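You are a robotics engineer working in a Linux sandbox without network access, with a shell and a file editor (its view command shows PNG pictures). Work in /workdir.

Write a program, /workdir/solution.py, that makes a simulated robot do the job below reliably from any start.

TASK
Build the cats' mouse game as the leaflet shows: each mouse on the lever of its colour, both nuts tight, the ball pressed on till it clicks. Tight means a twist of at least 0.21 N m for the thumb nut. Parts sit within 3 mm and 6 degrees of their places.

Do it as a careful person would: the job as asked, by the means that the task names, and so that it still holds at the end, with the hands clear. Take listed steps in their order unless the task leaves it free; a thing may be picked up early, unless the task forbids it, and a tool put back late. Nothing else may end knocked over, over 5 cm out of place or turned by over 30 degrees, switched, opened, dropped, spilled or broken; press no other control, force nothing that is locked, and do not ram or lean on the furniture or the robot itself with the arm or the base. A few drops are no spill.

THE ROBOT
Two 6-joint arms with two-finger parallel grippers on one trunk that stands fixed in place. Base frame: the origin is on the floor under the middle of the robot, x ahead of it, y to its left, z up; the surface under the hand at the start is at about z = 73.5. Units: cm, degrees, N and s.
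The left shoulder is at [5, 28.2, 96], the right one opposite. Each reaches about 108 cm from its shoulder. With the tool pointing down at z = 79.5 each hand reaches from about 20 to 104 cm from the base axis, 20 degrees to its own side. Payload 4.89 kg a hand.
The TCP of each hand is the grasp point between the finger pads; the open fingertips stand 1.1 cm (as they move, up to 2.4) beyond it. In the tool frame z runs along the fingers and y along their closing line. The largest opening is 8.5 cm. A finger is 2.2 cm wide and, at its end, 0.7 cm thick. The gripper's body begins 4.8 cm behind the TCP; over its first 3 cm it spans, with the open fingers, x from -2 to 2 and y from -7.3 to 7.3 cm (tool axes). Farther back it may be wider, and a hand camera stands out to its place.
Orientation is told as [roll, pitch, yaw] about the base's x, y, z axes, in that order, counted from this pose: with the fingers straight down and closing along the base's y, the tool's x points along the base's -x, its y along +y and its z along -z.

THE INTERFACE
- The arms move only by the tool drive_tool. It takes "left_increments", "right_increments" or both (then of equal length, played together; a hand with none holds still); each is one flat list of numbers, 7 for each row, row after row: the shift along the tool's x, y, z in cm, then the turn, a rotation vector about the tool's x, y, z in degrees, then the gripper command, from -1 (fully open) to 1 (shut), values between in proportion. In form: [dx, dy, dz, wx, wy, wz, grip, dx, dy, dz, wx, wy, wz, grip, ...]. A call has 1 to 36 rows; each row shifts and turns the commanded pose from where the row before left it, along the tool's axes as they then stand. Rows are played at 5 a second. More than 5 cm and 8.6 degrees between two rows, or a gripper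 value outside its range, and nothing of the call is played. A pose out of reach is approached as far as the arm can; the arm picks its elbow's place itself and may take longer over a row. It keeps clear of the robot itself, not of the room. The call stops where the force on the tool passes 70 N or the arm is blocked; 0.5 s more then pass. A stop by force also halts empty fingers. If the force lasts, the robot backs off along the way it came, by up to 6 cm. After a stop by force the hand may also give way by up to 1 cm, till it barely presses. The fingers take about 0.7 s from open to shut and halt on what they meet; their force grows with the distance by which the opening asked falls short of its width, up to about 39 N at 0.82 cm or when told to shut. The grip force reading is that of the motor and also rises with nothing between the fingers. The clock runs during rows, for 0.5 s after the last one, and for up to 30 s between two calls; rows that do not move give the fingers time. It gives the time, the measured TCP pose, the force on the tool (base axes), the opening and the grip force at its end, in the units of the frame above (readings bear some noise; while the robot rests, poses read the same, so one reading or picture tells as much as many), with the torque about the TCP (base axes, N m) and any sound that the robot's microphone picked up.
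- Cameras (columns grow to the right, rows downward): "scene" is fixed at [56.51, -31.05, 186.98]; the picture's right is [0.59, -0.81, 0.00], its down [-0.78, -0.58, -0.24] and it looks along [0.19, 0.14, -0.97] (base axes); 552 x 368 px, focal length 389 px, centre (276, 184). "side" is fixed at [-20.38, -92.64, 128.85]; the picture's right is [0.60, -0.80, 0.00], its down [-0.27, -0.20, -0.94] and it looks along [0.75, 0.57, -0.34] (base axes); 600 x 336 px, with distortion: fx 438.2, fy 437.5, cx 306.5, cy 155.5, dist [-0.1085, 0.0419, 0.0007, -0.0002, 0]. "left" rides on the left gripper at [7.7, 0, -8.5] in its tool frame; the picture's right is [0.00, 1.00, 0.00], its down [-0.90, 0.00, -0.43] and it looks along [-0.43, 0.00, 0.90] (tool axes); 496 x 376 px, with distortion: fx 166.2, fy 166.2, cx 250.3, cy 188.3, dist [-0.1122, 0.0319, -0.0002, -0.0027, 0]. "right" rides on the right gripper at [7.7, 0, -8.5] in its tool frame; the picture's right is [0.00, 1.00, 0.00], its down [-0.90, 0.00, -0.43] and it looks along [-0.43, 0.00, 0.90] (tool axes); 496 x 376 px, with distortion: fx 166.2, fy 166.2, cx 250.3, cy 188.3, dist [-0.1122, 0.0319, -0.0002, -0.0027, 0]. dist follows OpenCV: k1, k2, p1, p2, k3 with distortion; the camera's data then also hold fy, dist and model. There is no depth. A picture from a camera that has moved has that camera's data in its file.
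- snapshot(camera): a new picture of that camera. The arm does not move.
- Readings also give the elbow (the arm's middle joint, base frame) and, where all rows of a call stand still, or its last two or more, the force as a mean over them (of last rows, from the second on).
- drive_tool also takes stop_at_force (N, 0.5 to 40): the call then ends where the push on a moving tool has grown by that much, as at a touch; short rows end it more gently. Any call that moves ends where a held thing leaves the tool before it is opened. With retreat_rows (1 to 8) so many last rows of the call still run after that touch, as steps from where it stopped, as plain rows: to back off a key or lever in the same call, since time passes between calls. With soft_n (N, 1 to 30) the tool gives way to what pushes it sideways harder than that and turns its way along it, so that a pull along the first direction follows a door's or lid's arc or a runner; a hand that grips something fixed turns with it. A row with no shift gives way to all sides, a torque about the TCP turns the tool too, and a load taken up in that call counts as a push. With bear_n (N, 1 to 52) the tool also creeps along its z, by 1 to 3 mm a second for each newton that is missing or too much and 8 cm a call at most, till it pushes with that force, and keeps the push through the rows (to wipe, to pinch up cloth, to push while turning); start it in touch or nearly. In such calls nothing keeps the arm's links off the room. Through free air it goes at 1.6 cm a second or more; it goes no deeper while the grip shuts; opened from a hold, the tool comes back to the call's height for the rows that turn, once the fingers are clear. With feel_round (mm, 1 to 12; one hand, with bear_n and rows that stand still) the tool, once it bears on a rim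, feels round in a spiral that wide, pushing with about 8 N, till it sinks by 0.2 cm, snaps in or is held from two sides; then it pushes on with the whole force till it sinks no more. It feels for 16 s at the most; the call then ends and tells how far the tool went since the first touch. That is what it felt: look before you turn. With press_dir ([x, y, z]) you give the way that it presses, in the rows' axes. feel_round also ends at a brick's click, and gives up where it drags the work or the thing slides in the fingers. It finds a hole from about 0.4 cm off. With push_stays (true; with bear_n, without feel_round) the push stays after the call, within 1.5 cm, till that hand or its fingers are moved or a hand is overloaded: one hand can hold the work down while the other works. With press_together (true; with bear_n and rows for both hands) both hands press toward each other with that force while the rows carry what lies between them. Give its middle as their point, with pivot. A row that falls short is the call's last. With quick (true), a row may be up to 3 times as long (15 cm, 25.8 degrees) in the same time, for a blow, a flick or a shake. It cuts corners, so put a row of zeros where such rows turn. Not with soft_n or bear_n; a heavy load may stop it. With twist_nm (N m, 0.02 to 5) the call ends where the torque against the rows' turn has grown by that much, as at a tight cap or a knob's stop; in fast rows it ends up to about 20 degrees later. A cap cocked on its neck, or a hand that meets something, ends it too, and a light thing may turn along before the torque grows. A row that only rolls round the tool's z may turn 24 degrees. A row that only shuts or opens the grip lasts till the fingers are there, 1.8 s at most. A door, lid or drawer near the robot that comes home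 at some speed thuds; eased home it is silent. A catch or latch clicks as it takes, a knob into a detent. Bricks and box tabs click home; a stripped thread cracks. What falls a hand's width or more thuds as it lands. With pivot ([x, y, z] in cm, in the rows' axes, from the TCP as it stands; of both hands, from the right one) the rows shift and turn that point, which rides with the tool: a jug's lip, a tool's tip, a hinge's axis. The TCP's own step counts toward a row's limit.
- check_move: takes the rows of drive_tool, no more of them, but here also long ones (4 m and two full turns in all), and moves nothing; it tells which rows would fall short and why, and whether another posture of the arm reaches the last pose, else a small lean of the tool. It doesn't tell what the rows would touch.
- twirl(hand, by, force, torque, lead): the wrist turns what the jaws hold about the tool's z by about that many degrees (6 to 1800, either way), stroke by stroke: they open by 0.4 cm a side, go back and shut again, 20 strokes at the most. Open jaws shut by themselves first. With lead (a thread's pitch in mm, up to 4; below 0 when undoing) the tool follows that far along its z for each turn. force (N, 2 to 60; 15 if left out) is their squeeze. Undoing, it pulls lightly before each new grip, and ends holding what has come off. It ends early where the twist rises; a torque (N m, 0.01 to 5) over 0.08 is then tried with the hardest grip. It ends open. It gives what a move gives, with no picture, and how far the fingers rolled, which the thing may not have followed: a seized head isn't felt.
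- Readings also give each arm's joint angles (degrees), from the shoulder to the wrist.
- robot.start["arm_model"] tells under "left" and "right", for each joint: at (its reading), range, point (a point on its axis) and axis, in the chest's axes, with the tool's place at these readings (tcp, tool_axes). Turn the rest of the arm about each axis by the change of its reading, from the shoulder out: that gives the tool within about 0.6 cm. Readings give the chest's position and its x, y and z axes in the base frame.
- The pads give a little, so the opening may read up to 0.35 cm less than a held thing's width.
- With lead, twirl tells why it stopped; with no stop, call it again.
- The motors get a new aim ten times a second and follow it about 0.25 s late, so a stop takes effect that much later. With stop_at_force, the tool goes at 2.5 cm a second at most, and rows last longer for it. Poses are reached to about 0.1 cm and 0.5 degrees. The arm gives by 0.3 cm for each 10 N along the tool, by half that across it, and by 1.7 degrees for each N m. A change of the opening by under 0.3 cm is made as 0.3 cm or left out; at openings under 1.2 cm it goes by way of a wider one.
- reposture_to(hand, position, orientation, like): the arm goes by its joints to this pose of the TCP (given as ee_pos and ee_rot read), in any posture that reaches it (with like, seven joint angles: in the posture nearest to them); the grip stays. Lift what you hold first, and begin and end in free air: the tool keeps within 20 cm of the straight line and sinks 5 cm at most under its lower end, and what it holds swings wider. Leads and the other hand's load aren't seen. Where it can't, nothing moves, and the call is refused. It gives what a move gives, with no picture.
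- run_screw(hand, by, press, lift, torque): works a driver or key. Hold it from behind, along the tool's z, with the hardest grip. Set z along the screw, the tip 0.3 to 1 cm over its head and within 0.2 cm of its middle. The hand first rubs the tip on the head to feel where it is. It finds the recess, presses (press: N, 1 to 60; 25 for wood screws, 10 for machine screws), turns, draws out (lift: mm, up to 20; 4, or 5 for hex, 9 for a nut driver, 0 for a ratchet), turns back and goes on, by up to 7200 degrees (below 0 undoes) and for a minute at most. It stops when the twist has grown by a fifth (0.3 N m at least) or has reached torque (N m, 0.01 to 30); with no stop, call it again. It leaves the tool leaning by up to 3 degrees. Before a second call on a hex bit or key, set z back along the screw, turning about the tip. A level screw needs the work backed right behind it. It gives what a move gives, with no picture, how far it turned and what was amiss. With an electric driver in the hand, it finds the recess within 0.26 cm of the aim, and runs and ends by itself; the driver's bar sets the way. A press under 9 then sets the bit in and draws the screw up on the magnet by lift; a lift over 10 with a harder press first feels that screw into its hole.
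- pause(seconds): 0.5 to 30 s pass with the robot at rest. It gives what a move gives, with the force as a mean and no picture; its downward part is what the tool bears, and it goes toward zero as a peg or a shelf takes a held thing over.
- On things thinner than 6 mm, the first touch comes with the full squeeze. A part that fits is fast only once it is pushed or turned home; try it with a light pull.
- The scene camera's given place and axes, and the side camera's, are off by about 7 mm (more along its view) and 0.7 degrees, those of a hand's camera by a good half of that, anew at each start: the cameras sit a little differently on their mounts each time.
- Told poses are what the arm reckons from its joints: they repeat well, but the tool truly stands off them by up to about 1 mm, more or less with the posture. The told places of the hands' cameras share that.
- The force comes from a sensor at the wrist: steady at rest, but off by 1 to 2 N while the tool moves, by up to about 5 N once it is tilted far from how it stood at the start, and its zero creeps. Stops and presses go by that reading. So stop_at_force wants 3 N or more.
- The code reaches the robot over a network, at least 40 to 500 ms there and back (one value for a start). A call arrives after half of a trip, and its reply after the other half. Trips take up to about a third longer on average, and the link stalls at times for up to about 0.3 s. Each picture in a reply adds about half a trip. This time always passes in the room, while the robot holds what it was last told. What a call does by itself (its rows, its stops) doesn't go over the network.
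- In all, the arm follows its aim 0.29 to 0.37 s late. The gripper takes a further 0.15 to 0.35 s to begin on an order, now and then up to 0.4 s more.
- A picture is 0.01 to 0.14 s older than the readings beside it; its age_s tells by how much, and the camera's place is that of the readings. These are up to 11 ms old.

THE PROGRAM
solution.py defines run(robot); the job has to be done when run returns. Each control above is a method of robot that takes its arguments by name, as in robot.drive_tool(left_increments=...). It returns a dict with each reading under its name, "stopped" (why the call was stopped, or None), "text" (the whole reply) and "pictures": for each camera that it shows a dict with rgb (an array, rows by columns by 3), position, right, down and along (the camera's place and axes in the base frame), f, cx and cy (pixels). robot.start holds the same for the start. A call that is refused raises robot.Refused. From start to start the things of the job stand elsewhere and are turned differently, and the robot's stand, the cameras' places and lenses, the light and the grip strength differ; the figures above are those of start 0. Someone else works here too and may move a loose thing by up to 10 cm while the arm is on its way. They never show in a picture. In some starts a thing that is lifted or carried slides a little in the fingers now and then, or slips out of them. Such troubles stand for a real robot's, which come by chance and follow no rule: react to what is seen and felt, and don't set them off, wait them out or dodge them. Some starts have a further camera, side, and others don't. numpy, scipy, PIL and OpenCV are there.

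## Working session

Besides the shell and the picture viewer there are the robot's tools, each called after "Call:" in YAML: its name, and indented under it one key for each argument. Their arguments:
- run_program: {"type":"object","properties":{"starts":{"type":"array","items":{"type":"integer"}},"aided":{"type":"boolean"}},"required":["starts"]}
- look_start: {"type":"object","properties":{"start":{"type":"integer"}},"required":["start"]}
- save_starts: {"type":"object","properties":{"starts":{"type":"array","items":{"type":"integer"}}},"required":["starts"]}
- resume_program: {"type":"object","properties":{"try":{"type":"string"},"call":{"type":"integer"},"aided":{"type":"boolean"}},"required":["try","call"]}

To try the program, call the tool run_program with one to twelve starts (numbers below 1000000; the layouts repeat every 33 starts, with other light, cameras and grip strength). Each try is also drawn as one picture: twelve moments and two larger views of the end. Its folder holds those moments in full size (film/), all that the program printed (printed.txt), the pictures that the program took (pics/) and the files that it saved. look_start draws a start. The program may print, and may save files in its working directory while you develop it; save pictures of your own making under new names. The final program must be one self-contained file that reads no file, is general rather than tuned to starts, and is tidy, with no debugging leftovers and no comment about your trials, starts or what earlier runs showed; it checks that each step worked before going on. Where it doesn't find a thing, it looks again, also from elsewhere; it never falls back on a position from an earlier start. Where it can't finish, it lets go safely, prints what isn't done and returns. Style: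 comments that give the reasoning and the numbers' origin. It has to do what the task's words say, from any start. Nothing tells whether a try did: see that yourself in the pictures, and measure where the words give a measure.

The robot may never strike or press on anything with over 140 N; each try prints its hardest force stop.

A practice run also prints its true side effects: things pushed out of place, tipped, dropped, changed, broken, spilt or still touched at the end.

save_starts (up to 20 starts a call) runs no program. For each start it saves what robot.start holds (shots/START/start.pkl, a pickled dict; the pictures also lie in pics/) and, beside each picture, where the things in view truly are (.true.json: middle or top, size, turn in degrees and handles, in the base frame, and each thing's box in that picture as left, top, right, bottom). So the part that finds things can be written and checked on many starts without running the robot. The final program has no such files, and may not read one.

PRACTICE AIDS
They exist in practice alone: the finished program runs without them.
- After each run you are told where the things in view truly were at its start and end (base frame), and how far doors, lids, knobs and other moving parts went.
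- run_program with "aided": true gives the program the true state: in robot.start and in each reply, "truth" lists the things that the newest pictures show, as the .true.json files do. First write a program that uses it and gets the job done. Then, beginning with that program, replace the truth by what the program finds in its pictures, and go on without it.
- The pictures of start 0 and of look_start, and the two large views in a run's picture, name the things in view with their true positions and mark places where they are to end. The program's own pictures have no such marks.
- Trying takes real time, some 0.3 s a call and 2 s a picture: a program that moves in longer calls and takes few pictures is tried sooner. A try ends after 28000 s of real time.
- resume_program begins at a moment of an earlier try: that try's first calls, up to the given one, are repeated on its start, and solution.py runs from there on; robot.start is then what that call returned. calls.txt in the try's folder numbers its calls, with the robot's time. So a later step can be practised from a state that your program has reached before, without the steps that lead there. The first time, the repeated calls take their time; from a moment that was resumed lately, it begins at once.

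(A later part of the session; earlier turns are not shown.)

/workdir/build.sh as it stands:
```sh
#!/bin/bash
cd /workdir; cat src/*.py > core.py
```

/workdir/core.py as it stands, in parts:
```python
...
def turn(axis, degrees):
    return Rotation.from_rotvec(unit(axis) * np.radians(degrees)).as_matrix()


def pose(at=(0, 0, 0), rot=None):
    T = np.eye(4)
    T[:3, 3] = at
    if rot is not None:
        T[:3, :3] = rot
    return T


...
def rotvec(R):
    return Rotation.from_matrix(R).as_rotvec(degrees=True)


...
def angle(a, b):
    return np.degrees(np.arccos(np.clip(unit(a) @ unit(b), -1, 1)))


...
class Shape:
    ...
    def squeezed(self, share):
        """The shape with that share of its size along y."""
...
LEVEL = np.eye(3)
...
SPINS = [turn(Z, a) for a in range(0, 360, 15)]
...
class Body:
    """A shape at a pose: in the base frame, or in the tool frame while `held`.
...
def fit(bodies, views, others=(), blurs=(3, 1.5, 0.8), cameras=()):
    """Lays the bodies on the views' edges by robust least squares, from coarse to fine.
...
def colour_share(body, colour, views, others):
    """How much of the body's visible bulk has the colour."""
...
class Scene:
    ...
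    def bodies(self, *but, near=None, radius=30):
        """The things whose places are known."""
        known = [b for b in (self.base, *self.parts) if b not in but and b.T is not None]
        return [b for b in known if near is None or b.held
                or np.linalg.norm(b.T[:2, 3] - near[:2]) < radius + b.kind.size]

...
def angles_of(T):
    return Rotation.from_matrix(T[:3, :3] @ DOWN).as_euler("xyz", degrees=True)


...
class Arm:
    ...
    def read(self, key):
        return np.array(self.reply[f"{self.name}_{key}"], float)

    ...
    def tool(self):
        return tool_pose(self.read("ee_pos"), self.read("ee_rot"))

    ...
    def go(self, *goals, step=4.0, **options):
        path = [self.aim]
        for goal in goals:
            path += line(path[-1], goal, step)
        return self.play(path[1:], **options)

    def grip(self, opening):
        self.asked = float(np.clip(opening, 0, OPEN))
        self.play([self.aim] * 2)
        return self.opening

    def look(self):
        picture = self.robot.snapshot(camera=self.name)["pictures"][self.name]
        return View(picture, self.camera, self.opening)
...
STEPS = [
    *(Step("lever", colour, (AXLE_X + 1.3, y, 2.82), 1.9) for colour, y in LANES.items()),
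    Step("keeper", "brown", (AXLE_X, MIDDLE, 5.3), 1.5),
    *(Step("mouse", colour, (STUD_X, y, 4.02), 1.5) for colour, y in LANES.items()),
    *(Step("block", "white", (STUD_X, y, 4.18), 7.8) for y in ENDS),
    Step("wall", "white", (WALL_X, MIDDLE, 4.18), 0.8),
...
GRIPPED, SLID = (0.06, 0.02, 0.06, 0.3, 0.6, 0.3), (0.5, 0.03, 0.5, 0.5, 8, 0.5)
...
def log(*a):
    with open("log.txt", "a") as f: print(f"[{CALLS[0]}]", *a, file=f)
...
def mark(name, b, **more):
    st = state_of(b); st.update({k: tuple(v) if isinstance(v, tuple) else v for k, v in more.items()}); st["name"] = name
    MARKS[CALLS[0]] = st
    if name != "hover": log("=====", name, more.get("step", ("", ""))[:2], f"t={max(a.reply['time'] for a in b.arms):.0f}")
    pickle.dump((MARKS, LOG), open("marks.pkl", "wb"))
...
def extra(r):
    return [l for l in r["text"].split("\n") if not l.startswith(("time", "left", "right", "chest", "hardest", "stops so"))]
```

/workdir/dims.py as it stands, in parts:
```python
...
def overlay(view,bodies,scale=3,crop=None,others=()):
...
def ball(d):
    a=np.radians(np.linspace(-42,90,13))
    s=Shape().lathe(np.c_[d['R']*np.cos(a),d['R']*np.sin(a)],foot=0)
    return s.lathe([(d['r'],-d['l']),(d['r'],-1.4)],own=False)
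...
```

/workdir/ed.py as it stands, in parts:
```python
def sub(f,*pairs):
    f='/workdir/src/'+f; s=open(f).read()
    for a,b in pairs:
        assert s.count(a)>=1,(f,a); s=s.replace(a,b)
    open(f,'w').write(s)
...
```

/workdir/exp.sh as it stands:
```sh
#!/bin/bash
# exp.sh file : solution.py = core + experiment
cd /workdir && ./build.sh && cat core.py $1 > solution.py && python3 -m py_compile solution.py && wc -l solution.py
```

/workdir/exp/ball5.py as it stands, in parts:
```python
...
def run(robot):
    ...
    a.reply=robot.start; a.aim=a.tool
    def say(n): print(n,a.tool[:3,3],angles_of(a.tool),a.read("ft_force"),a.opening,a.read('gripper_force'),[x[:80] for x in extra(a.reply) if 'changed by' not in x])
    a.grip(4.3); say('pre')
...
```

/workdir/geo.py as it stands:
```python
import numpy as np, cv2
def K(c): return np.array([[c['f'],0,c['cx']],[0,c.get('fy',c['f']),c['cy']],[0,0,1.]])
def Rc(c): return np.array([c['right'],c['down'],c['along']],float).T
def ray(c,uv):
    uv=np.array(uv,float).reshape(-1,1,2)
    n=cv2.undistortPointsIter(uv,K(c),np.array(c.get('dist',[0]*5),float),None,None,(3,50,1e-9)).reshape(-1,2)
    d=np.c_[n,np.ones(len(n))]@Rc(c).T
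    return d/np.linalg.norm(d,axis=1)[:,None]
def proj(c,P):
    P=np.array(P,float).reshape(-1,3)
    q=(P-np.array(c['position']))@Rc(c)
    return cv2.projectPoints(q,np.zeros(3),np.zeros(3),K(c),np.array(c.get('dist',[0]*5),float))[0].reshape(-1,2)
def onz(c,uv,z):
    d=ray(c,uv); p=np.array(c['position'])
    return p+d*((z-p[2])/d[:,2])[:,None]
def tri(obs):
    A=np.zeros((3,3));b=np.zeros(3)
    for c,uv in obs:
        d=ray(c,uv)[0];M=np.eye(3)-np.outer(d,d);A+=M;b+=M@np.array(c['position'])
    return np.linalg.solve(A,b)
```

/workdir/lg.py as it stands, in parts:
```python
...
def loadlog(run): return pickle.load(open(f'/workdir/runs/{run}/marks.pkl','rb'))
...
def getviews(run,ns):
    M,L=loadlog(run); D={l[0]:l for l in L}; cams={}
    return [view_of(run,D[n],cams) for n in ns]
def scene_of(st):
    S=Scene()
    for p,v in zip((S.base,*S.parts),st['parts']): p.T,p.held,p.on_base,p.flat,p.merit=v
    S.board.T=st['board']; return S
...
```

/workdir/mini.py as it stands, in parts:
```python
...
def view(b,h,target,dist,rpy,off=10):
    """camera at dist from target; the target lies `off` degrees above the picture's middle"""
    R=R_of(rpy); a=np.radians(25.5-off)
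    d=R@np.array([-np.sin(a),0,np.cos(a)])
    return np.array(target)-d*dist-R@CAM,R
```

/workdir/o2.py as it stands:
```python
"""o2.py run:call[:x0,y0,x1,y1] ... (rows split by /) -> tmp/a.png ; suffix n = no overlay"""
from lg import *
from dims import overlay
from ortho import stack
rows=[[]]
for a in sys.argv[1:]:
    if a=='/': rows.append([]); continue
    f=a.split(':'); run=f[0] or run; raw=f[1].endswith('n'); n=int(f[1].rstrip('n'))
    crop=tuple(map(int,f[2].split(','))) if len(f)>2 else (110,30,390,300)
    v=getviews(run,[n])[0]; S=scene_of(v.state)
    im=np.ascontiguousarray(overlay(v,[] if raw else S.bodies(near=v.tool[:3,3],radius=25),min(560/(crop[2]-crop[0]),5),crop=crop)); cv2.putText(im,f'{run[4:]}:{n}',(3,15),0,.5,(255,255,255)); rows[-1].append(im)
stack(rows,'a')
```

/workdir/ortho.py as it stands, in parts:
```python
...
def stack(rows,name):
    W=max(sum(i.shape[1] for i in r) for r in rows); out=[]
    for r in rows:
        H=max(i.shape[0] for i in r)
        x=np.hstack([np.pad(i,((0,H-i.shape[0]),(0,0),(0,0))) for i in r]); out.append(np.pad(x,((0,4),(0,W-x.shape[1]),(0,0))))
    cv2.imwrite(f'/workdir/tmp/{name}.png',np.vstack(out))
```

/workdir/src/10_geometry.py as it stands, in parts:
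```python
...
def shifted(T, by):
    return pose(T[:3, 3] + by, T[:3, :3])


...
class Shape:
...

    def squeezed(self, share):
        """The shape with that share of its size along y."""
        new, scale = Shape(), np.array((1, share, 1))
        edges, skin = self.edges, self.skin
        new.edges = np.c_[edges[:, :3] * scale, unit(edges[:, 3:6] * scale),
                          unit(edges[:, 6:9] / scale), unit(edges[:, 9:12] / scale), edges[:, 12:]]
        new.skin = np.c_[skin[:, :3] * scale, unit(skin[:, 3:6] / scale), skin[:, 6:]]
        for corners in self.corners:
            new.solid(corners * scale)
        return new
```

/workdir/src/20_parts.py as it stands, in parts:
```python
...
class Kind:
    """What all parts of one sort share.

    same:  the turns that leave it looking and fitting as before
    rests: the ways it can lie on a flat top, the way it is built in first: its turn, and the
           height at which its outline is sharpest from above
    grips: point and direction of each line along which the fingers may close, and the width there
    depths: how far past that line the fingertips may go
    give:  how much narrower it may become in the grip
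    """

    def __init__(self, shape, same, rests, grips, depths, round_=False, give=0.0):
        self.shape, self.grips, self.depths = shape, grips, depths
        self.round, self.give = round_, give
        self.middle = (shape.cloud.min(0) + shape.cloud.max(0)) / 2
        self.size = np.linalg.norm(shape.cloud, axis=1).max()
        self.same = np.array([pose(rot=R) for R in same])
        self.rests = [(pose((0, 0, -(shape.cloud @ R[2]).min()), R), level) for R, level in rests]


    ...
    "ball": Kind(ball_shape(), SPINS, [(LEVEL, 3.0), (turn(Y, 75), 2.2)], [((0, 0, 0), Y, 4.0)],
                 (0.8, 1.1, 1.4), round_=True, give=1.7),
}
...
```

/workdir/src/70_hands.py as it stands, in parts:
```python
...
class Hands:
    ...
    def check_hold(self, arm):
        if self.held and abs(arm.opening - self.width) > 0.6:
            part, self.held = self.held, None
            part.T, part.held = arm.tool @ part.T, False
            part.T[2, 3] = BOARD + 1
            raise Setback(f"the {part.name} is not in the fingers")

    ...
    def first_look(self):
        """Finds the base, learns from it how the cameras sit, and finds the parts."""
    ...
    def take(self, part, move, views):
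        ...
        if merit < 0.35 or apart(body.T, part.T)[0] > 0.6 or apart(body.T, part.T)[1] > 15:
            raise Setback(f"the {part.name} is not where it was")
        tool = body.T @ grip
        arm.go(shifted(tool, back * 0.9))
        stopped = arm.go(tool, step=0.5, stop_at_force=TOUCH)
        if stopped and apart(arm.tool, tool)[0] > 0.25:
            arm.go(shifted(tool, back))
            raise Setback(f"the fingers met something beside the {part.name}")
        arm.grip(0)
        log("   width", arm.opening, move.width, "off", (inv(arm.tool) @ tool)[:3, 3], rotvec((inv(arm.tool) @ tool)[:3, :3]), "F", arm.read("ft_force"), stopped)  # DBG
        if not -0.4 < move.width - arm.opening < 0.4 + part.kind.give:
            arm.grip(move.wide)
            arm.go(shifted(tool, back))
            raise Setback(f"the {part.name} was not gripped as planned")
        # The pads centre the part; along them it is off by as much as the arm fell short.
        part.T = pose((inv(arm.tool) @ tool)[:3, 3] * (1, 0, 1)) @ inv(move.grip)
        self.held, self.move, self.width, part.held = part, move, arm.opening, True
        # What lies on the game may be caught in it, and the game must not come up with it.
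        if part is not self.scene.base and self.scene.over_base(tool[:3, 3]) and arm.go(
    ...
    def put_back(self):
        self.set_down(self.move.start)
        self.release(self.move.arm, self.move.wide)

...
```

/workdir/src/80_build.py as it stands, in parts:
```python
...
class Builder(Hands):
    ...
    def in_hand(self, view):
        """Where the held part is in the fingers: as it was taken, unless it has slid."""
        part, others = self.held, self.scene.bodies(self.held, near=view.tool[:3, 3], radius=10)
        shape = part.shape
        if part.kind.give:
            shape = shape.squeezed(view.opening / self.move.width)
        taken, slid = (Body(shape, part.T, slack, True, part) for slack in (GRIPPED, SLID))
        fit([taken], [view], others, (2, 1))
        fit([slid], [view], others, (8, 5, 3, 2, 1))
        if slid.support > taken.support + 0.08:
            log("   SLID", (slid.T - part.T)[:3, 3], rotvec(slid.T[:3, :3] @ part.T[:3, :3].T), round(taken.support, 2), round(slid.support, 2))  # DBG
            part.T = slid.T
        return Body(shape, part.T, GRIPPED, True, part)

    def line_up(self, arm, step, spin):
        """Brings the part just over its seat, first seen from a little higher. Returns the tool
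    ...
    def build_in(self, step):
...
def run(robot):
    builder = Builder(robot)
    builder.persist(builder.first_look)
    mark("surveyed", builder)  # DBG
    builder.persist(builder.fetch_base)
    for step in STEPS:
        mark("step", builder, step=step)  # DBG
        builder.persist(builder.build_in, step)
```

View /workdir/tmp/a.png

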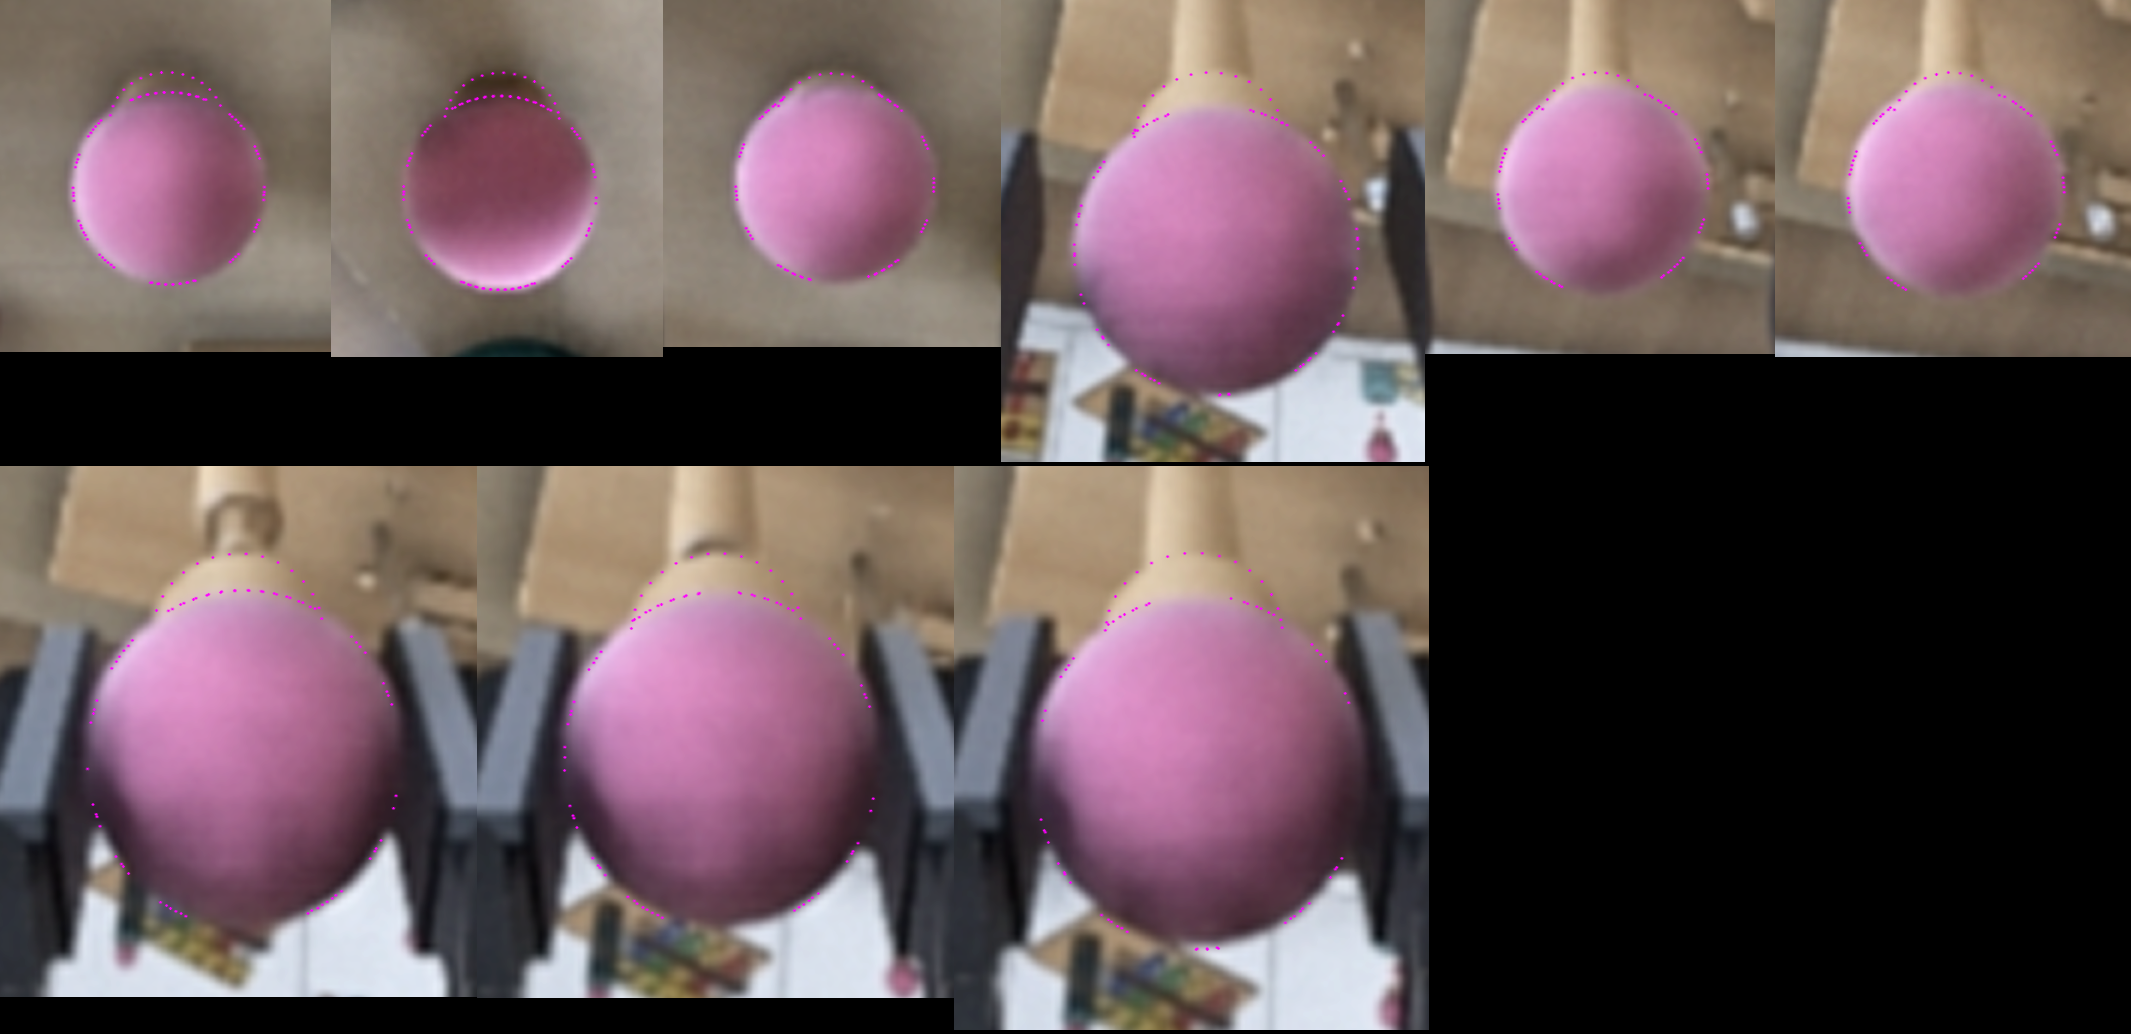

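```bash
cd /workdir; cat > b7.py <<'EOF'
from lg import *
from dims import *
vs=getviews('021_start4',[58,60,63]); S=scene_of(vs[0].state); p=[p for p in S.parts if p.sort=='ball'][0]
for R,sq in (1.99,1),(2.0,1),(2.0,.97):
  for v in vs:
   for sl in GRIPPED,SLID:
    b=Body(ball(dict(R=R,r=1.32,l=2.86)).squeezed(sq),p.T,sl,True); fit([b],[v],[],(4,2,1,.6)); print(R,sq,b.T[:3,3]-p.T[:3,3],rotvec(b.T[:3,:3]@p.T[:3,:3].T),round(b.support,2),round(colour_share(b,'pink',[v],[]),2),end=' | ')
   print()
EOF
python3 b7.py; grep -h -A12 "plan brass nut" runs/016_start14/log.txt | cut -c1-230 | head -40
```

```text
1.99 1 [-0.05  0.04  0.06] [-0.06 -0.35  0.  ] 0.76 0.0 | 1.99 1 [-0.08  0.04  0.1 ] [ 0.1  -0.78 -0.  ] 0.79 0.0 | 
1.99 1 [-0.03  0.03  0.04] [-0.04 -0.48  0.  ] 0.71 0.0 | 1.99 1 [-0.06  0.04  0.07] [ 0.08 -1.09 -0.  ] 0.76 0.0 | 
1.99 1 [-0.08  0.04 -0.35] [-0.01  0.05 -0.  ] 0.69 0.0 | 1.99 1 [ 0.03  0.05 -0.47] [ 0.12 -1.08  0.01] 0.79 0.0 | 
2.0 1 [-0.07  0.03  0.08] [-0.03 -0.35  0.  ] 0.76 0.0 | 2.0 1 [-0.12  0.04  0.15] [ 0.13 -0.53 -0.  ] 0.8 0.0 | 
2.0 1 [-0.05  0.03  0.06] [-0.03 -0.41  0.  ] 0.72 0.0 | 2.0 1 [-0.08  0.03  0.11] [ 0.19 -0.99 -0.  ] 0.76 0.0 | 
2.0 1 [-0.1   0.04 -0.32] [-0.03  0.07 -0.  ] 0.71 0.0 | 2.0 1 [-0.01  0.05 -0.43] [ 0.13 -0.67  0.  ] 0.8 0.0 | 
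2.0 0.97 [-0.02  0.03  0.03] [ 0.05 -0.36 -0.01] 0.74 0.0 | 2.0 0.97 [-0.03  0.04  0.04] [ 0.35 -1.17 -0.01] 0.76 0.0 | 
2.0 0.97 [-0.01  0.03  0.01] [ 0.08 -0.43 -0.01] 0.71 0.0 | 2.0 0.97 [-0.01  0.04  0.01] [ 0.28 -1.21 -0.02] 0.76 0.0 | 
2.0 0.97 [-0.08  0.02 -0.34] [ 0.15  0.1  -0.01] 0.61 0.0 | 2.0 0.97 [ 0.06  0.04 -0.51] [ 0.27 -1.08 -0.01] 0.77 0.0 | 
[424] plan brass nut [81.84 23.73 75.09] merit 0.92 lean 0 flat True 0.0
[427] take brass nut left angles [-0.02 -0.03  0.  ] shift [0.02 0.04 0.02] 0.0deg merit 0.93
[430]    width 2.77 2.8 off [0.01 0.03 0.05] [-0.18  0.17 -0.  ] F [ 0.1 -0.8  1.4] None
[432]    line up [-0.21 -0.03 -1.58] [ 0.46 -0.   -0.05] held [-0.05  0.04 -0.05] [ 0.1  -0.19  0.  ] base 0.05 [ 0.09 -0.41 -0.08] sup [0.83 0.72]
[434]    line up [ 0.02 -0.02 -0.17] [ 0.1   0.06 -0.03] held [-0.04  0.04 -0.05] [ 0.1  -0.22  0.  ] base -0.12 [ 0.11 -0.13 -0.06] sup [0.93 0.76]
[436]    lower 4 [-0.01  0.06  0.73] F [-0.2  0.   2.1] M [ 0.   -0.06  0.01] True
[437]    twirl [-0.05  0.08  0.27] [  -0.3    1.  -169.9] ['fingers rolled: 1070.0', 'strokes: 7']
[439]    nut [ 4.39 15.8   9.5 ] 0.8 [-0.06 -0.01  0.27]
[441]    twirl [-0.16  0.18 -0.14] [  -0.4    0.8 -169.7] ['fingers rolled: 1070.0', 'strokes: 7']
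[443]    nut [ 4.47 15.78  9.08] 0.73 [ 0.04 -0.06  0.24]
[445]    twirl [-0.08  0.1  -0.15] [ 0.2 -0.1 16.3] ['fingers rolled: 32.0', 'strokes: 2', 'stopped: the twist at the wrist rose to the torque asked for']
[448]    seated [-0.    0.   -0.04] [ 0.6  -0.13  0.01] sup 0.80 0.86 base [78.58 -7.91 74.43] 0.08
[448] ===== step ('nut', 'brass') t=1047
[453] plan brass nut [ 75.71 -49.82  75.08] merit 0.92 lean 0 flat True 0.0
[456] take brass nut right angles [ 0.   -0.01 -0.  ] shift [0.03 0.04 0.02] 0.0deg merit 0.84
[459]    width 2.81 2.8 off [-0.09  0.02  0.07] [-0.   -0.01 -0.  ] F [ 0.  -0.1  0.5] None
[461]    line up [-0.23 -0.05 -1.35] [ 0.17 -0.04 -0.09] held [-0.07  0.01 -0.09] [ 0.06 -0.39  0.  ] base -0.04 [ 0.06 -0.42  0.01] sup [0.78 0.74]
[463]    line up [ 0.   -0.06  0.05] [ 0.17 -0.1  -0.11] held [-0.06  0.02 -0.09] [ 0.07 -0.34  0.  ] base -0.03 [ 0.04 -0.41 -0.  ] sup [0.78 0.77]
[465]    lower 4 [-0.03 -0.01  0.85] F [-0.5  0.3  0.8] M [-0.03 -0.07  0.01] True
[466]    twirl [-0.05  0.06  0.54] [ 0.4  0.  39.5] ['fingers rolled: 140.0', 'strokes: 2', 'stopped: the grip shut on nothing']
[468]    nut [ 4.3  -6.78  9.39] 0.54 [-0.02  0.04 -0.41]
[470]    twirl [0.09 0.13 0.59] [ 0.4  0.  -0.2] ['fingers rolled: 0.0', 'strokes: 0', 'stopped: the jaws are shut, and hold nothing']
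[472]    nut [ 4.47 -6.81  9.39] 0.5 [ 0.02 -0.06 -0.45]
[474]    twirl [0.21 0.1  0.57] [ 0.4  0.  -0.2] ['fingers rolled: 0.0', 'strokes: 0', 'stopped: the jaws are shut, and hold nothing']
[476]    nut [ 4.65 -6.81  9.34] 0.42 [ 0.05 -0.03 -0.47]
[477] SETBACK a nut did not get tight/workdir/core.py:711: RuntimeWarning: Mean of empty slice.
  points = points + 0.25 * unit(points.mean(0) - points)
numpy/_core/_methods.py:136: RuntimeWarning: invalid value encountered in divide
  ret = um.true_divide(
```

```bash
cd /workdir; cat ed.py; python3 - <<'EOF'
from ed import *
import re
s=open('src/10_geometry.py').read()
i=s.index('\n    def squeezed'); open('src/10_geometry.py','w').write(s[:i])
sub('src/20_parts.py','    give:  how much narrower it may become in the grip\n','    soft:  whether the grip squashes it\n')
sub('src/20_parts.py','round_=False, give=0.0):','round_=False, soft=False):')
sub('src/20_parts.py','self.round, self.give = round_, give','self.round, self.soft = round_, soft')
sub('src/20_parts.py','round_=True, give=1.7)','round_=True, soft=True)')
sub('src/70_hands.py','''        arm.grip(0)
        log(''','''        # A hard grip would squeeze the ball's bore oval, and then it would not go on its pin.
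        arm.grip(move.width - 0.3 if part.kind.soft else 0)
        log(''')
sub('src/70_hands.py','if not -0.4 < move.width - arm.opening < 0.4 + part.kind.give:','if abs(move.width - arm.opening) > 0.4:')
sub('src/70_hands.py','''        if self.held and abs(arm.opening - self.width) > 0.6:
''','''        if self.held and (abs(arm.opening - self.width) > 0.6
                          or "left the tool" in (arm.reply["stopped"] or "")):
''')
sub('src/80_build.py','''        shape = part.shape
        if part.kind.give:
            shape = shape.squeezed(view.opening / self.move.width)
        taken, slid = (Body(shape, part.T''','''        taken, slid = (Body(part.shape, part.T''')
sub('src/80_build.py','return Body(shape, part.T, GRIPPED, True, part)','return Body(part.shape, part.T, GRIPPED, True, part)')
EOF
cat > exp/cap1.py <<'EOF'
def seat(self, a, part, step, spin):
    home = self.line_up(a, step, spin)
    def say(n,*m): print(n,a.tool[:3,3]-home[:3,3],angles_of(a.tool),a.read("ft_force"),*m,[x[:80] for x in extra(a.reply) if 'changed by' not in x])
    if step.sort=='ball':
        def inh():
            B=Body(part.shape,part.T,SLID,True); fit([B],[a.look()],(),(5,3,2,1)); return B.T
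        T0=last=inh(); print((T0-part.T)[:3,3])
        for d in (0,0),(.1,0),(-.1,0),(0,.1),(0,-.1),(.2,0),(-.2,0),(0,.2),(0,-.2),(.3,0),(-.3,0):
            up=(T0-last)[2,3]; T=shifted(home,(*d,-up))
            if up>1.3: break
            a.go(shifted(a.aim,Z),shifted(T,2*Z),shifted(T,2*Z)); a.go(shifted(T,.9*Z),step=.2); part.T=last; new=inh(); say(d,(new-last)[:3,3],round(rotvec(new[:3,:3]@T0[:3,:3].T)[1],1)); last=new
        a.go(shifted(a.aim,2*Z)); part.T=last; self.put_back(); return
    mark('nut',self,home=home)
    for d in [(x,0) for x in (-.4,-.25,-.15,-.05,.05,.15,.25,.4)]+[(0,y) for y in (-.4,-.25,-.15,0,.15,.25,.4)]:
        T=shifted(home,(*d,1.3))
        a.go(shifted(a.aim,.6*Z),shifted(T,.5*Z),T)
        a.go(shifted(T,-1.2*Z),step=.2,stop_at_force=4); say(d)
Builder.seat=seat
@guarded
def run(robot):
    b = Builder(robot)
    b.first_look(); mark("surveyed", b)
    b.build_in(STEPS[-1])
    b.build_in(STEPS[13])
EOF
./exp.sh exp/cap1.py
```

```text
def sub(f,*pairs):
    f='/workdir/src/'+f; s=open(f).read()
    for a,b in pairs:
        assert s.count(a)>=1,(f,a); s=s.replace(a,b)
    open(f,'w').write(s)
def cut(f,start,end,new):
    f='/workdir/src/'+f; s=open(f).read(); i=s.index(start); j=s.index(end,i+1) if end else len(s)
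    open(f,'w').write(s[:i]+new+s[j:])
1897 solution.py
Traceback (most recent call last):
  File "<stdin>", line 5, in <module>
  File "/workdir/ed.py", line 2, in sub
    f='/workdir/src/'+f; s=open(f).read()
                           ~~~~^^^
FileNotFoundError: [Errno 2] No such file or directory: '/workdir/src/src/20_parts.py'
```

Call:
run_program:
  starts: [14]

```text
start 14: the program ran to its end; ended at 112 s after 51 calls; force stops 0; side effects: none; picture: runs/022_start14/film.png
truly, at the start (base frame, cm): beech base middle [93.7, -8.0, 83.8], turned -90.0 degrees; red lever middle [96.0, 23.8, 75.7], turned -90.0 degrees; red mouse middle [68.2, -21.9, 75.7], turned -7.0 degrees; yellow lever middle [96.0, 16.3, 75.7], turned -90.0 degrees; yellow mouse middle [68.9, 16.7, 75.7], turned 147.0 degrees; green lever middle [96.0, -32.3, 75.7], turned -90.0 degrees; green mouse middle [67.9, -39.9, 74.8], turned 89.0 degrees; blue lever middle [96.0, -39.8, 75.7], turned -90.0 degrees; blue mouse middle [83.2, 16.3, 76.6], turned -90.0 degrees; keeper bar middle [93.3, 36.8, 75.0], turned -21.0 degrees; back wall middle [103.4, -46.3, 77.1], turned 7.0 degrees; side block middle [69.0, -6.9, 76.7], turned -129.0 degrees; side block middle [79.4, 9.8, 77.1], turned 0.0 degrees; cheese lid middle [77.1, -8.6, 75.0], turned -90.0 degrees; beige sisal drum middle [75.8, 43.9, 75.5], turned 83.0 degrees; teal sisal drum middle [68.7, -48.6, 75.5], turned -15.0 degrees
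truly, at the end (base frame, cm): beech base middle [93.7, -8.0, 83.8], turned -90.0 degrees; red lever middle [96.0, 23.8, 75.7], turned -90.0 degrees; red mouse middle [68.9, -12.6, 75.7], turned -1.0 degrees; yellow lever middle [96.0, 16.3, 75.7], turned -90.0 degrees; yellow mouse middle [68.9, 16.7, 75.7], turned 147.0 degrees; green lever middle [96.0, -32.3, 75.7], turned -90.0 degrees; green mouse middle [67.9, -39.9, 74.8], turned 89.0 degrees; blue lever middle [96.0, -39.8, 75.7], turned -90.0 degrees; blue mouse middle [83.2, 16.3, 76.6], turned -90.0 degrees; keeper bar middle [93.3, 36.8, 75.0], turned -21.0 degrees; back wall middle [103.4, -46.3, 77.1], turned 7.0 degrees; side block middle [69.0, -6.9, 76.7], turned -129.0 degrees; side block middle [79.4, 9.8, 77.1], turned 0.0 degrees; cheese lid middle [77.1, -8.6, 75.0], turned -90.0 degrees; beige sisal drum middle [75.8, 43.9, 75.5], turned 83.0 degrees; teal sisal drum middle [68.7, -48.6, 75.5], turned -15.0 degrees
: f(robot)
         ~^^^^^^^
  File "solution.py", line 1896, in run
    b.build_in(STEPS[-1])
    ~~~~~~~~~~^^^^^^^^^^^
  File "solution.py", line 1724, in build_in
    self.fetch_base()
    ~~~~~~~~~~~~~~~^^
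  File "solution.py", line 1576, in fetch_base
    self.put_aside(part, (lane,))
    ~~~~~~~~~~~~~~^^^^^^^^^^^^^^^
  File "solution.py", line 1531, in put_aside
    self.shift(part, move, views)
    ~~~~~~~~~~^^^^^^^^^^^^^^^^^^^
  File "solution.py", line 1501, in shift
    self.take(part, move, views)
    ~~~~~~~~~^^^^^^^^^^^^^^^^^^^
  File "solution.py", line 1456, in take
    raise Setback(f"the {part.name} is not where it was")
<run_path>.Setback: the red mouse is not where it was
```

```bash
cd /workdir; python3 - <<'EOF'
from ed import *
sub('20_parts.py',('    give:  how much narrower it may become in the grip\n','    soft:  whether the grip squashes it\n'),
('round_=False, give=0.0):','round_=False, soft=False):'),
('self.round, self.give = round_, give','self.round, self.soft = round_, soft'),
('round_=True, give=1.7)','round_=True, soft=True)'))
sub('70_hands.py',('''        arm.grip(0)
        log(''','''        # A hard grip would squeeze the ball's bore oval, and then it would not go on its pin.
        arm.grip(move.width - 0.3 if part.kind.soft else 0)
        log('''),
('if not -0.4 < move.width - arm.opening < 0.4 + part.kind.give:','if abs(move.width - arm.opening) > 0.4:'),
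('''        if self.held and abs(arm.opening - self.width) > 0.6:
''','''        if self.held and (abs(arm.opening - self.width) > 0.6
                          or "left the tool" in (arm.reply["stopped"] or "")):
'''))
sub('80_build.py',('''        shape = part.shape
        if part.kind.give:
            shape = shape.squeezed(view.opening / self.move.width)
        taken, slid = (Body(shape, part.T''','''        taken, slid = (Body(part.shape, part.T'''),
('return Body(shape, part.T, GRIPPED, True, part)','return Body(part.shape, part.T, GRIPPED, True, part)'))
EOF
sed -i 's/    b.build_in(STEPS\[-1\])/    b.persist(b.fetch_base); b.build_in(STEPS[-1])/' exp/cap1.py; ./exp.sh exp/cap1.py; tail -5 src/10_geometry.py; grep -n "give\b\|squeezed" core.py
```

```text
1896 solution.py
        """The rim of an upright hole in a face that looks up (side 1) or down (-1)."""
        out = ring(int(round(2 * np.pi * radius / self.STEP * 1.5)))
        self._edge(at + radius * out, np.cross(Z, out), side * Z, side * Z, weight, False)
        self.holes.append((np.array(at, float), radius, side))
        return self
```

Call:
run_program:
  starts: [14]
  aided: true

```text
start 14: the program ran to its end; ended at 337 s after 146 calls; force stops 0; side effects: none; picture: runs/023_start14/film.png
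truly, at the start (base frame, cm): beech base middle [93.7, -8.0, 83.8], turned -90.0 degrees; red lever middle [96.0, 23.8, 75.7], turned -90.0 degrees; red mouse middle [68.2, -21.9, 75.7], turned -7.0 degrees; yellow lever middle [96.0, 16.3, 75.7], turned -90.0 degrees; yellow mouse middle [68.9, 16.7, 75.7], turned 147.0 degrees; green lever middle [96.0, -32.3, 75.7], turned -90.0 degrees; green mouse middle [67.9, -39.9, 74.8], turned 89.0 degrees; blue lever middle [96.0, -39.8, 75.7], turned -90.0 degrees; blue mouse middle [83.2, 16.3, 76.6], turned -90.0 degrees; keeper bar middle [93.3, 36.8, 75.0], turned -21.0 degrees; back wall middle [103.4, -46.3, 77.1], turned 7.0 degrees; side block middle [69.0, -6.9, 76.7], turned -129.0 degrees; side block middle [79.4, 9.8, 77.1], turned 0.0 degrees; cheese lid middle [77.1, -8.6, 75.0], turned -90.0 degrees; beige sisal drum middle [75.8, 43.9, 75.5], turned 83.0 degrees; teal sisal drum middle [68.7, -48.6, 75.5], turned -15.0 degrees
truly, at the end (base frame, cm): beech base middle [78.7, -8.0, 83.8], turned -90.0 degrees; red lever middle [96.0, 23.8, 75.7], turned -90.0 degrees; red mouse middle [70.7, -60.3, 75.7], turned -74.0 degrees; yellow lever middle [96.0, 16.3, 75.7], turned -90.0 degrees; yellow mouse middle [68.9, 16.7, 75.7], turned 147.0 degrees; green lever middle [96.0, -32.3, 75.7], turned -90.0 degrees; green mouse middle [67.9, -39.9, 74.8], turned 89.0 degrees; blue lever middle [96.0, -39.8, 75.7], turned -90.0 degrees; blue mouse middle [83.2, 16.3, 76.6], turned -90.0 degrees; keeper bar middle [93.3, 36.8, 75.0], turned -21.0 degrees; back wall middle [103.4, -46.3, 77.1], turned 7.0 degrees; side block middle [92.8, -56.3, 76.2], turned -90.0 degrees; side block middle [86.9, 51.7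, 76.2], turned 15.0 degrees; cheese lid middle [93.0, -66.3, 74.1], turned -180.0 degrees; beige sisal drum middle [75.8, 43.9, 75.5], turned 83.0 degrees; teal sisal drum middle [68.7, -48.6, 75.5], turned -15.0 degrees
Setback: the red mouse is not where it was.
run
    try: f(robot)
         ~^^^^^^^
  File "solution.py", line 1895, in run
    b.persist(b.fetch_base); b.build_in(STEPS[-1])
                             ~~~~~~~~~~^^^^^^^^^^^
  File "solution.py", line 1727, in build_in
    move, views = self.prepare(part, step)
                  ~~~~~~~~~~~~^^^^^^^^^^^^
  File "solution.py", line 1718, in prepare
    self.shift(part, move, views)
    ~~~~~~~~~~^^^^^^^^^^^^^^^^^^^
  File "solution.py", line 1503, in shift
    self.take(part, move, views)
    ~~~~~~~~~^^^^^^^^^^^^^^^^^^^
  File "solution.py", line 1470, in take
    raise Setback(f"the {part.name} was not gripped as planned")
<run_path>.Setback: the pink ball was not gripped as planned
```

```bash
cd /workdir; tail -8 runs/023_start14/log.txt | cut -c1-220; python3 lg.py 023_start14 132 146 60 | cut -c1-220
```

```text
[121] base [93.72 -8.01 74.42] -0.12 [0.75]
[124] take beech base right angles [-0.11 -5.12 -0.07] shift [0.02 0.02 0.04] 0.2deg merit 0.84
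[127]    width 2.77 2.75 off [-0.04  0.03 -0.02] [ 0.   -0.12 -0.03] F [-0.4 -1.3  0.8] None
[128]    drag None [ 0.2 -0.1 -2.2]
[134] base [78.72 -7.98 74.37] -0.3 [0.72]
[138] plan pink ball [ 78.86 -34.66  75.84] merit 0.77 lean 54 flat False None
[141] take pink ball right angles [ 0.95 -1.3  15.06] shift [-0.02  0.05  0.07] 4.6deg merit 0.96
[144]    width 4.68 4.0 off [ 0.02 -0.03 -0.02] [ 0.05 -0.1   0.24] F [-0.2  0.8  0.3] None
132 snap right
133 drive r 16 [ -0.56   7.96   0.     0.     0.   120.  ] {} t313.7 [81.25 -1.   88.72] [  -0.1   -0.3 -120. ] w 8.53 F [-0.2  0.2 -0.2]  
134 snap right
135 drive r 18 [-26.11  14.     3.06   0.     0.     0.  ] {} t318.6 [ 80.36 -30.62  85.77] [   0.2   -0.3 -120. ] w 8.53 F [-0.1  0.6  0.4]  
136 snap right
137 drive r 20 [  -0.45   -6.38    0.      0.      0.   -120.  ] {} t323.8 [ 73.69 -34.46  85.81] [-0.4  0.   0.1] w 8.53 F [-0.1  0.   0.1]  
138 snap right
139 drive r 5 [ -4.7   -0.23   3.93   1.11  -3.8  -11.94] {} t326.7 [ 78.42 -34.49  81.99] [-1.7 -3.7 11.8] w 5.65 F [ 0.  -0.3  0.5]  
140 drive r 2 [0. 0. 0. 0. 0. 0.] {} t327.8 [ 78.43 -34.49  82.01] [-1.7 -3.7 11.8] w 5.65 F [ 0.  -0.2  0.6]  
141 snap right
142 drive r 1 [ 0.   -0.08  0.56 -2.8   2.38 -3.27] {} t329.1 [ 78.5  -34.61  81.42] [ 0.9 -1.3 15.3] w 5.65 F [-0.2  0.1  0.5]  
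143 drive r 9 [ 0.11 -0.19  4.49  0.   -0.   -0.  ] {'stop_at_force': 4} t331.7 [ 78.53 -34.68  76.9 ] [ 1.  -1.2 15.3] w 5.65 F [-0.4  0.   0.8]  
144 drive r 2 [0. 0. 0. 0. 0. 0.] {} t334.2 [ 78.51 -34.66  76.92] [ 1.  -1.2 15.3] w 4.68 F [-0.2  0.8  0.3] stopped in row 2 (right hand): the held thing left the tool; 
145 drive r 2 [0. 0. 0. 0. 0. 0.] {} t335.6 [ 78.51 -34.65  76.95] [ 1.  -1.3 15.3] w 5.62 F [-0.6  0.1  0.2]  
146 drive r 2 [-0.09  0.19 -5.01  0.05 -0.1   0.24] {} t336.9 [ 78.41 -34.57  81.92] [ 1.  -1.3 15.3] w 5.62 F [ 0.6 -0.1 -0.4]  
```

```bash
cd /workdir; C=190,110,310,230; python3 o2.py 023_start14:136n:$C :138n:$C :141n:$C / :136:$C :138:$C :141:$C; python3 - <<'EOF'
from lg import *
M,L=loadlog('023_start14'); print([l[3]['text'] for l in L if l[0]==144][0][-500:])
EOF
```

```text
[-0.2, 0.8, 0.3]
right_mean force: [-0.74, 0.47, 1.8]
right_moment: [-0.06, -0.01, 0.0]
right_width: 4.68
right_gripper_force: 14.3
right_joint angles: [-5.3, 46.1, 0.0, 82.7, 129.5, 88.6, -20.6]
right_elbow: [36.5, -44.09, 125.5]
right joints allow a turn about the tool's z of: [190.0, -150.0]
chest position: [0.02, -0.01, 96.01]
chest axes: [[1.0, 0.0, 0.0], [0.0, 1.0, 0.0], [0.0, 0.0, 1.0]]
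stopped in row 2 (right hand): the held thing left the tool; the commanded pose is now the measured one
```

View /workdir/tmp/a.png

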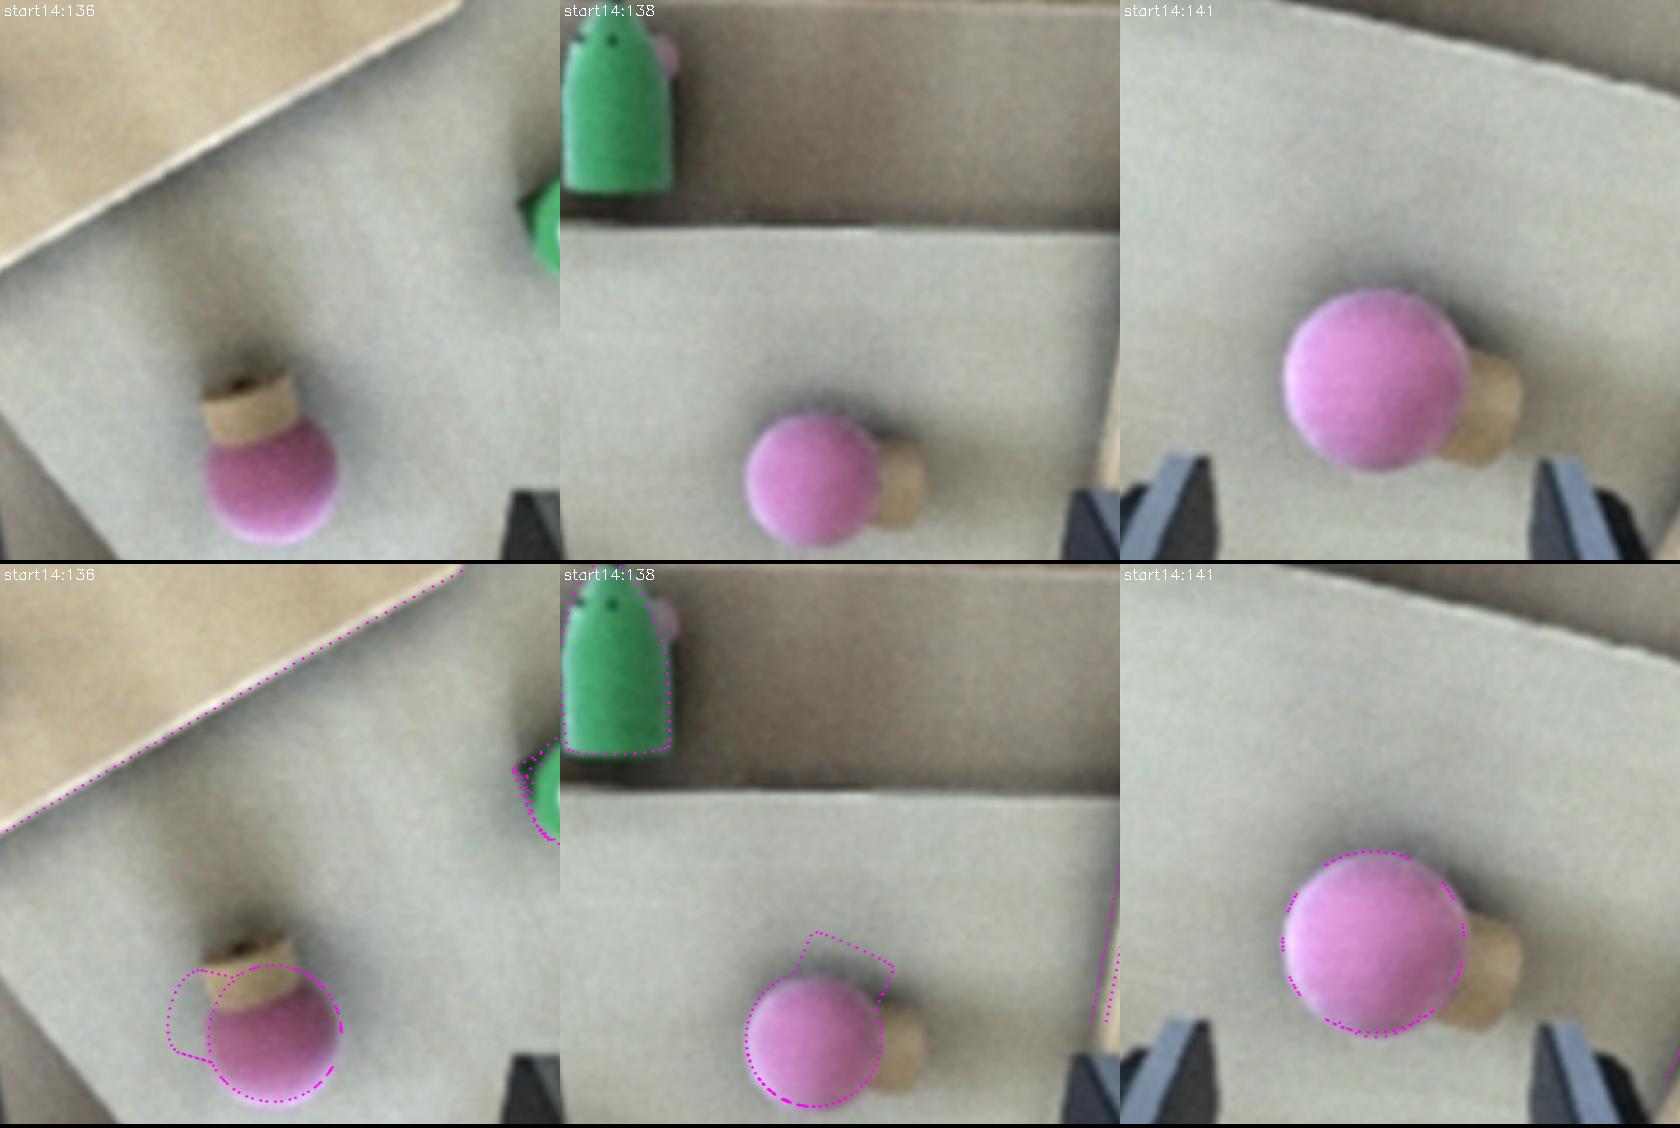

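```bash
cd /workdir; cat > b8.py <<'EOF'
from lg import *
from dims import *
from ortho import stack
import time
def pointing(ball, views, others):
    trials=[]
    for R in [LEVEL, *(S @ turn(Y, 75) for S in SPINS[::2]), *(S @ turn(Y, 40) for S in SPINS[::4])]:
        body = Body(ball.shape, pose(ball.T[:3, 3], R), (0.3, 0.3, 0.3, 12, 12, 12))
        fit([body], views, others, (3, 1.5, 0.9))
        trials.append(((body.support - 0.45) * body.seen, body))
    return sorted(trials,key=lambda t:-t[0])
rows=[]
for run,ns in ('023_start14',[136,138,141]),('016_start0',[64,66,69]),('017_start4',[46,48,51]),('016_start4',[574,576,579]),('016_start4',[613,615,618]):
    try: vs=getviews(run,ns)
    except Exception as e: print(run,e); continue
    S=scene_of(vs[-1].state); p=[p for p in S.parts if p.sort=='ball'][0]
    t=time.time(); tr=pointing(p,vs[:2],S.bodies(p,near=p.centre,radius=10)); print(run,p.T[:3,3],round(time.time()-t,1))
    for s,b in tr[:5]: print('   ',round(s,1),round(b.support,2),b.T[:3,3],b.T[:3,2],round(angle(b.T[:3,2],Z)))
    rows.append([overlay(v,[tr[0][1]],4,crop=14) for v in vs])
stack([sum(rows[:3],[]),sum(rows[3:],[])],'a')
EOF
./build.sh; ls runs/016_start0/views | sort -n | sed -n 20,34p | tr '\n' ' '; head -5 runs/016_start0/log.txt | cut -c1-150; python3 b8.py
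```

```text
43.png 46.png 48.png 51.png 54.png 64.png 66.png 69.png 78.png 80.png 83.png 91.png 93.png 96.png 98.png [43] ===== surveyed ('', '') t=68
[54] take white block left angles [ 0.07  0.08 -0.51] shift [-0.   -0.03  0.05] 0.2deg merit 0.88
[57]    width 5.6 5.6 off [-0.06 -0.02  0.02] [0.13 0.08 0.01] F [-0.2 -0.6 -0.6] None
[59]    set down [ 0.   -0.04  0.08] True
[69] take cheese lid right angles [ 0.    0.05 89.79] shift [0.01 0.   0.01] 0.1deg merit 0.95
023_start14 [ 78.53 -34.72  76.09] 0.4
    96.0 0.8 [ 78.44 -34.66  76.19] [ 0.42 -0.79  0.45] 63
    87.3 0.85 [ 78.42 -34.68  76.3 ] [-0.23 -0.95  0.21] 78
    87.0 0.85 [ 78.42 -34.68  76.29] [-0.22 -0.95  0.21] 78
    74.7 0.8 [ 78.5  -34.7   76.15] [-0.72 -0.25  0.64] 50
    58.3 0.79 [ 78.44 -34.71  76.22] [ 0.1  -0.09  0.99] 8
016_start0 [ 64.73 -20.29  75.31] 0.4
    87.6 0.9 [ 64.81 -20.26  75.46] [ 0.41 -0.85  0.32] 71
    79.3 0.82 [ 64.86 -20.26  75.32] [-0.1  -0.95  0.31] 72
    72.3 0.72 [ 64.84 -20.25  75.38] [0.47 0.85 0.24] 76
    63.0 0.84 [ 64.83 -20.29  75.35] [ 0.33 -0.78  0.53] 58
    56.1 0.75 [ 64.84 -20.26  75.36] [-0.23 -0.95  0.22] 78
017_start4 [ 72.16 -16.48  77.22] 0.5
    85.5 0.88 [ 72.15 -16.48  77.18] [0.35 0.12 0.93] 22
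    81.3 0.86 [ 72.16 -16.47  77.2 ] [-0.52 -0.01  0.86] 31
    79.6 0.85 [ 72.16 -16.47  77.2 ] [-0.32  0.28  0.91] 25
    77.5 0.86 [ 72.15 -16.47  77.2 ] [-0.38 -0.35  0.86] 31
    76.2 0.75 [ 72.14 -16.49  77.23] [-0.04  0.97  0.24] 76
016_start4 [ 81.83 -48.29  76.33] 0.3
    86.9 0.8 [ 81.84 -48.28  76.28] [-0.1  -0.7   0.71] 45
    69.4 0.79 [ 81.86 -48.28  76.31] [-0.64 -0.32  0.69] 46
    65.4 0.81 [ 81.81 -48.31  76.27] [0.37 0.15 0.92] 23
    65.4 0.82 [ 81.83 -48.29  76.33] [-0.   -0.02  1.  ] 1
    65.3 0.74 [ 81.75 -48.27  76.29] [ 0.85 -0.44  0.31] 72
016_start4 [ 78.63 -12.81  95.24] 0.5
    104.0 0.81 [ 78.63 -12.76  95.26] [ 0.34 -0.76  0.55] 57
    98.9 0.9 [ 78.63 -12.81  95.23] [ 0.29 -0.28  0.92] 24
    86.7 0.84 [ 78.66 -12.78  95.24] [0.68 0.59 0.43] 64
    83.2 0.86 [ 78.66 -12.8   95.25] [0.26 0.5  0.83] 34
    81.5 0.77 [ 78.71 -12.81  95.19] [-0.94  0.04  0.34] 70
```

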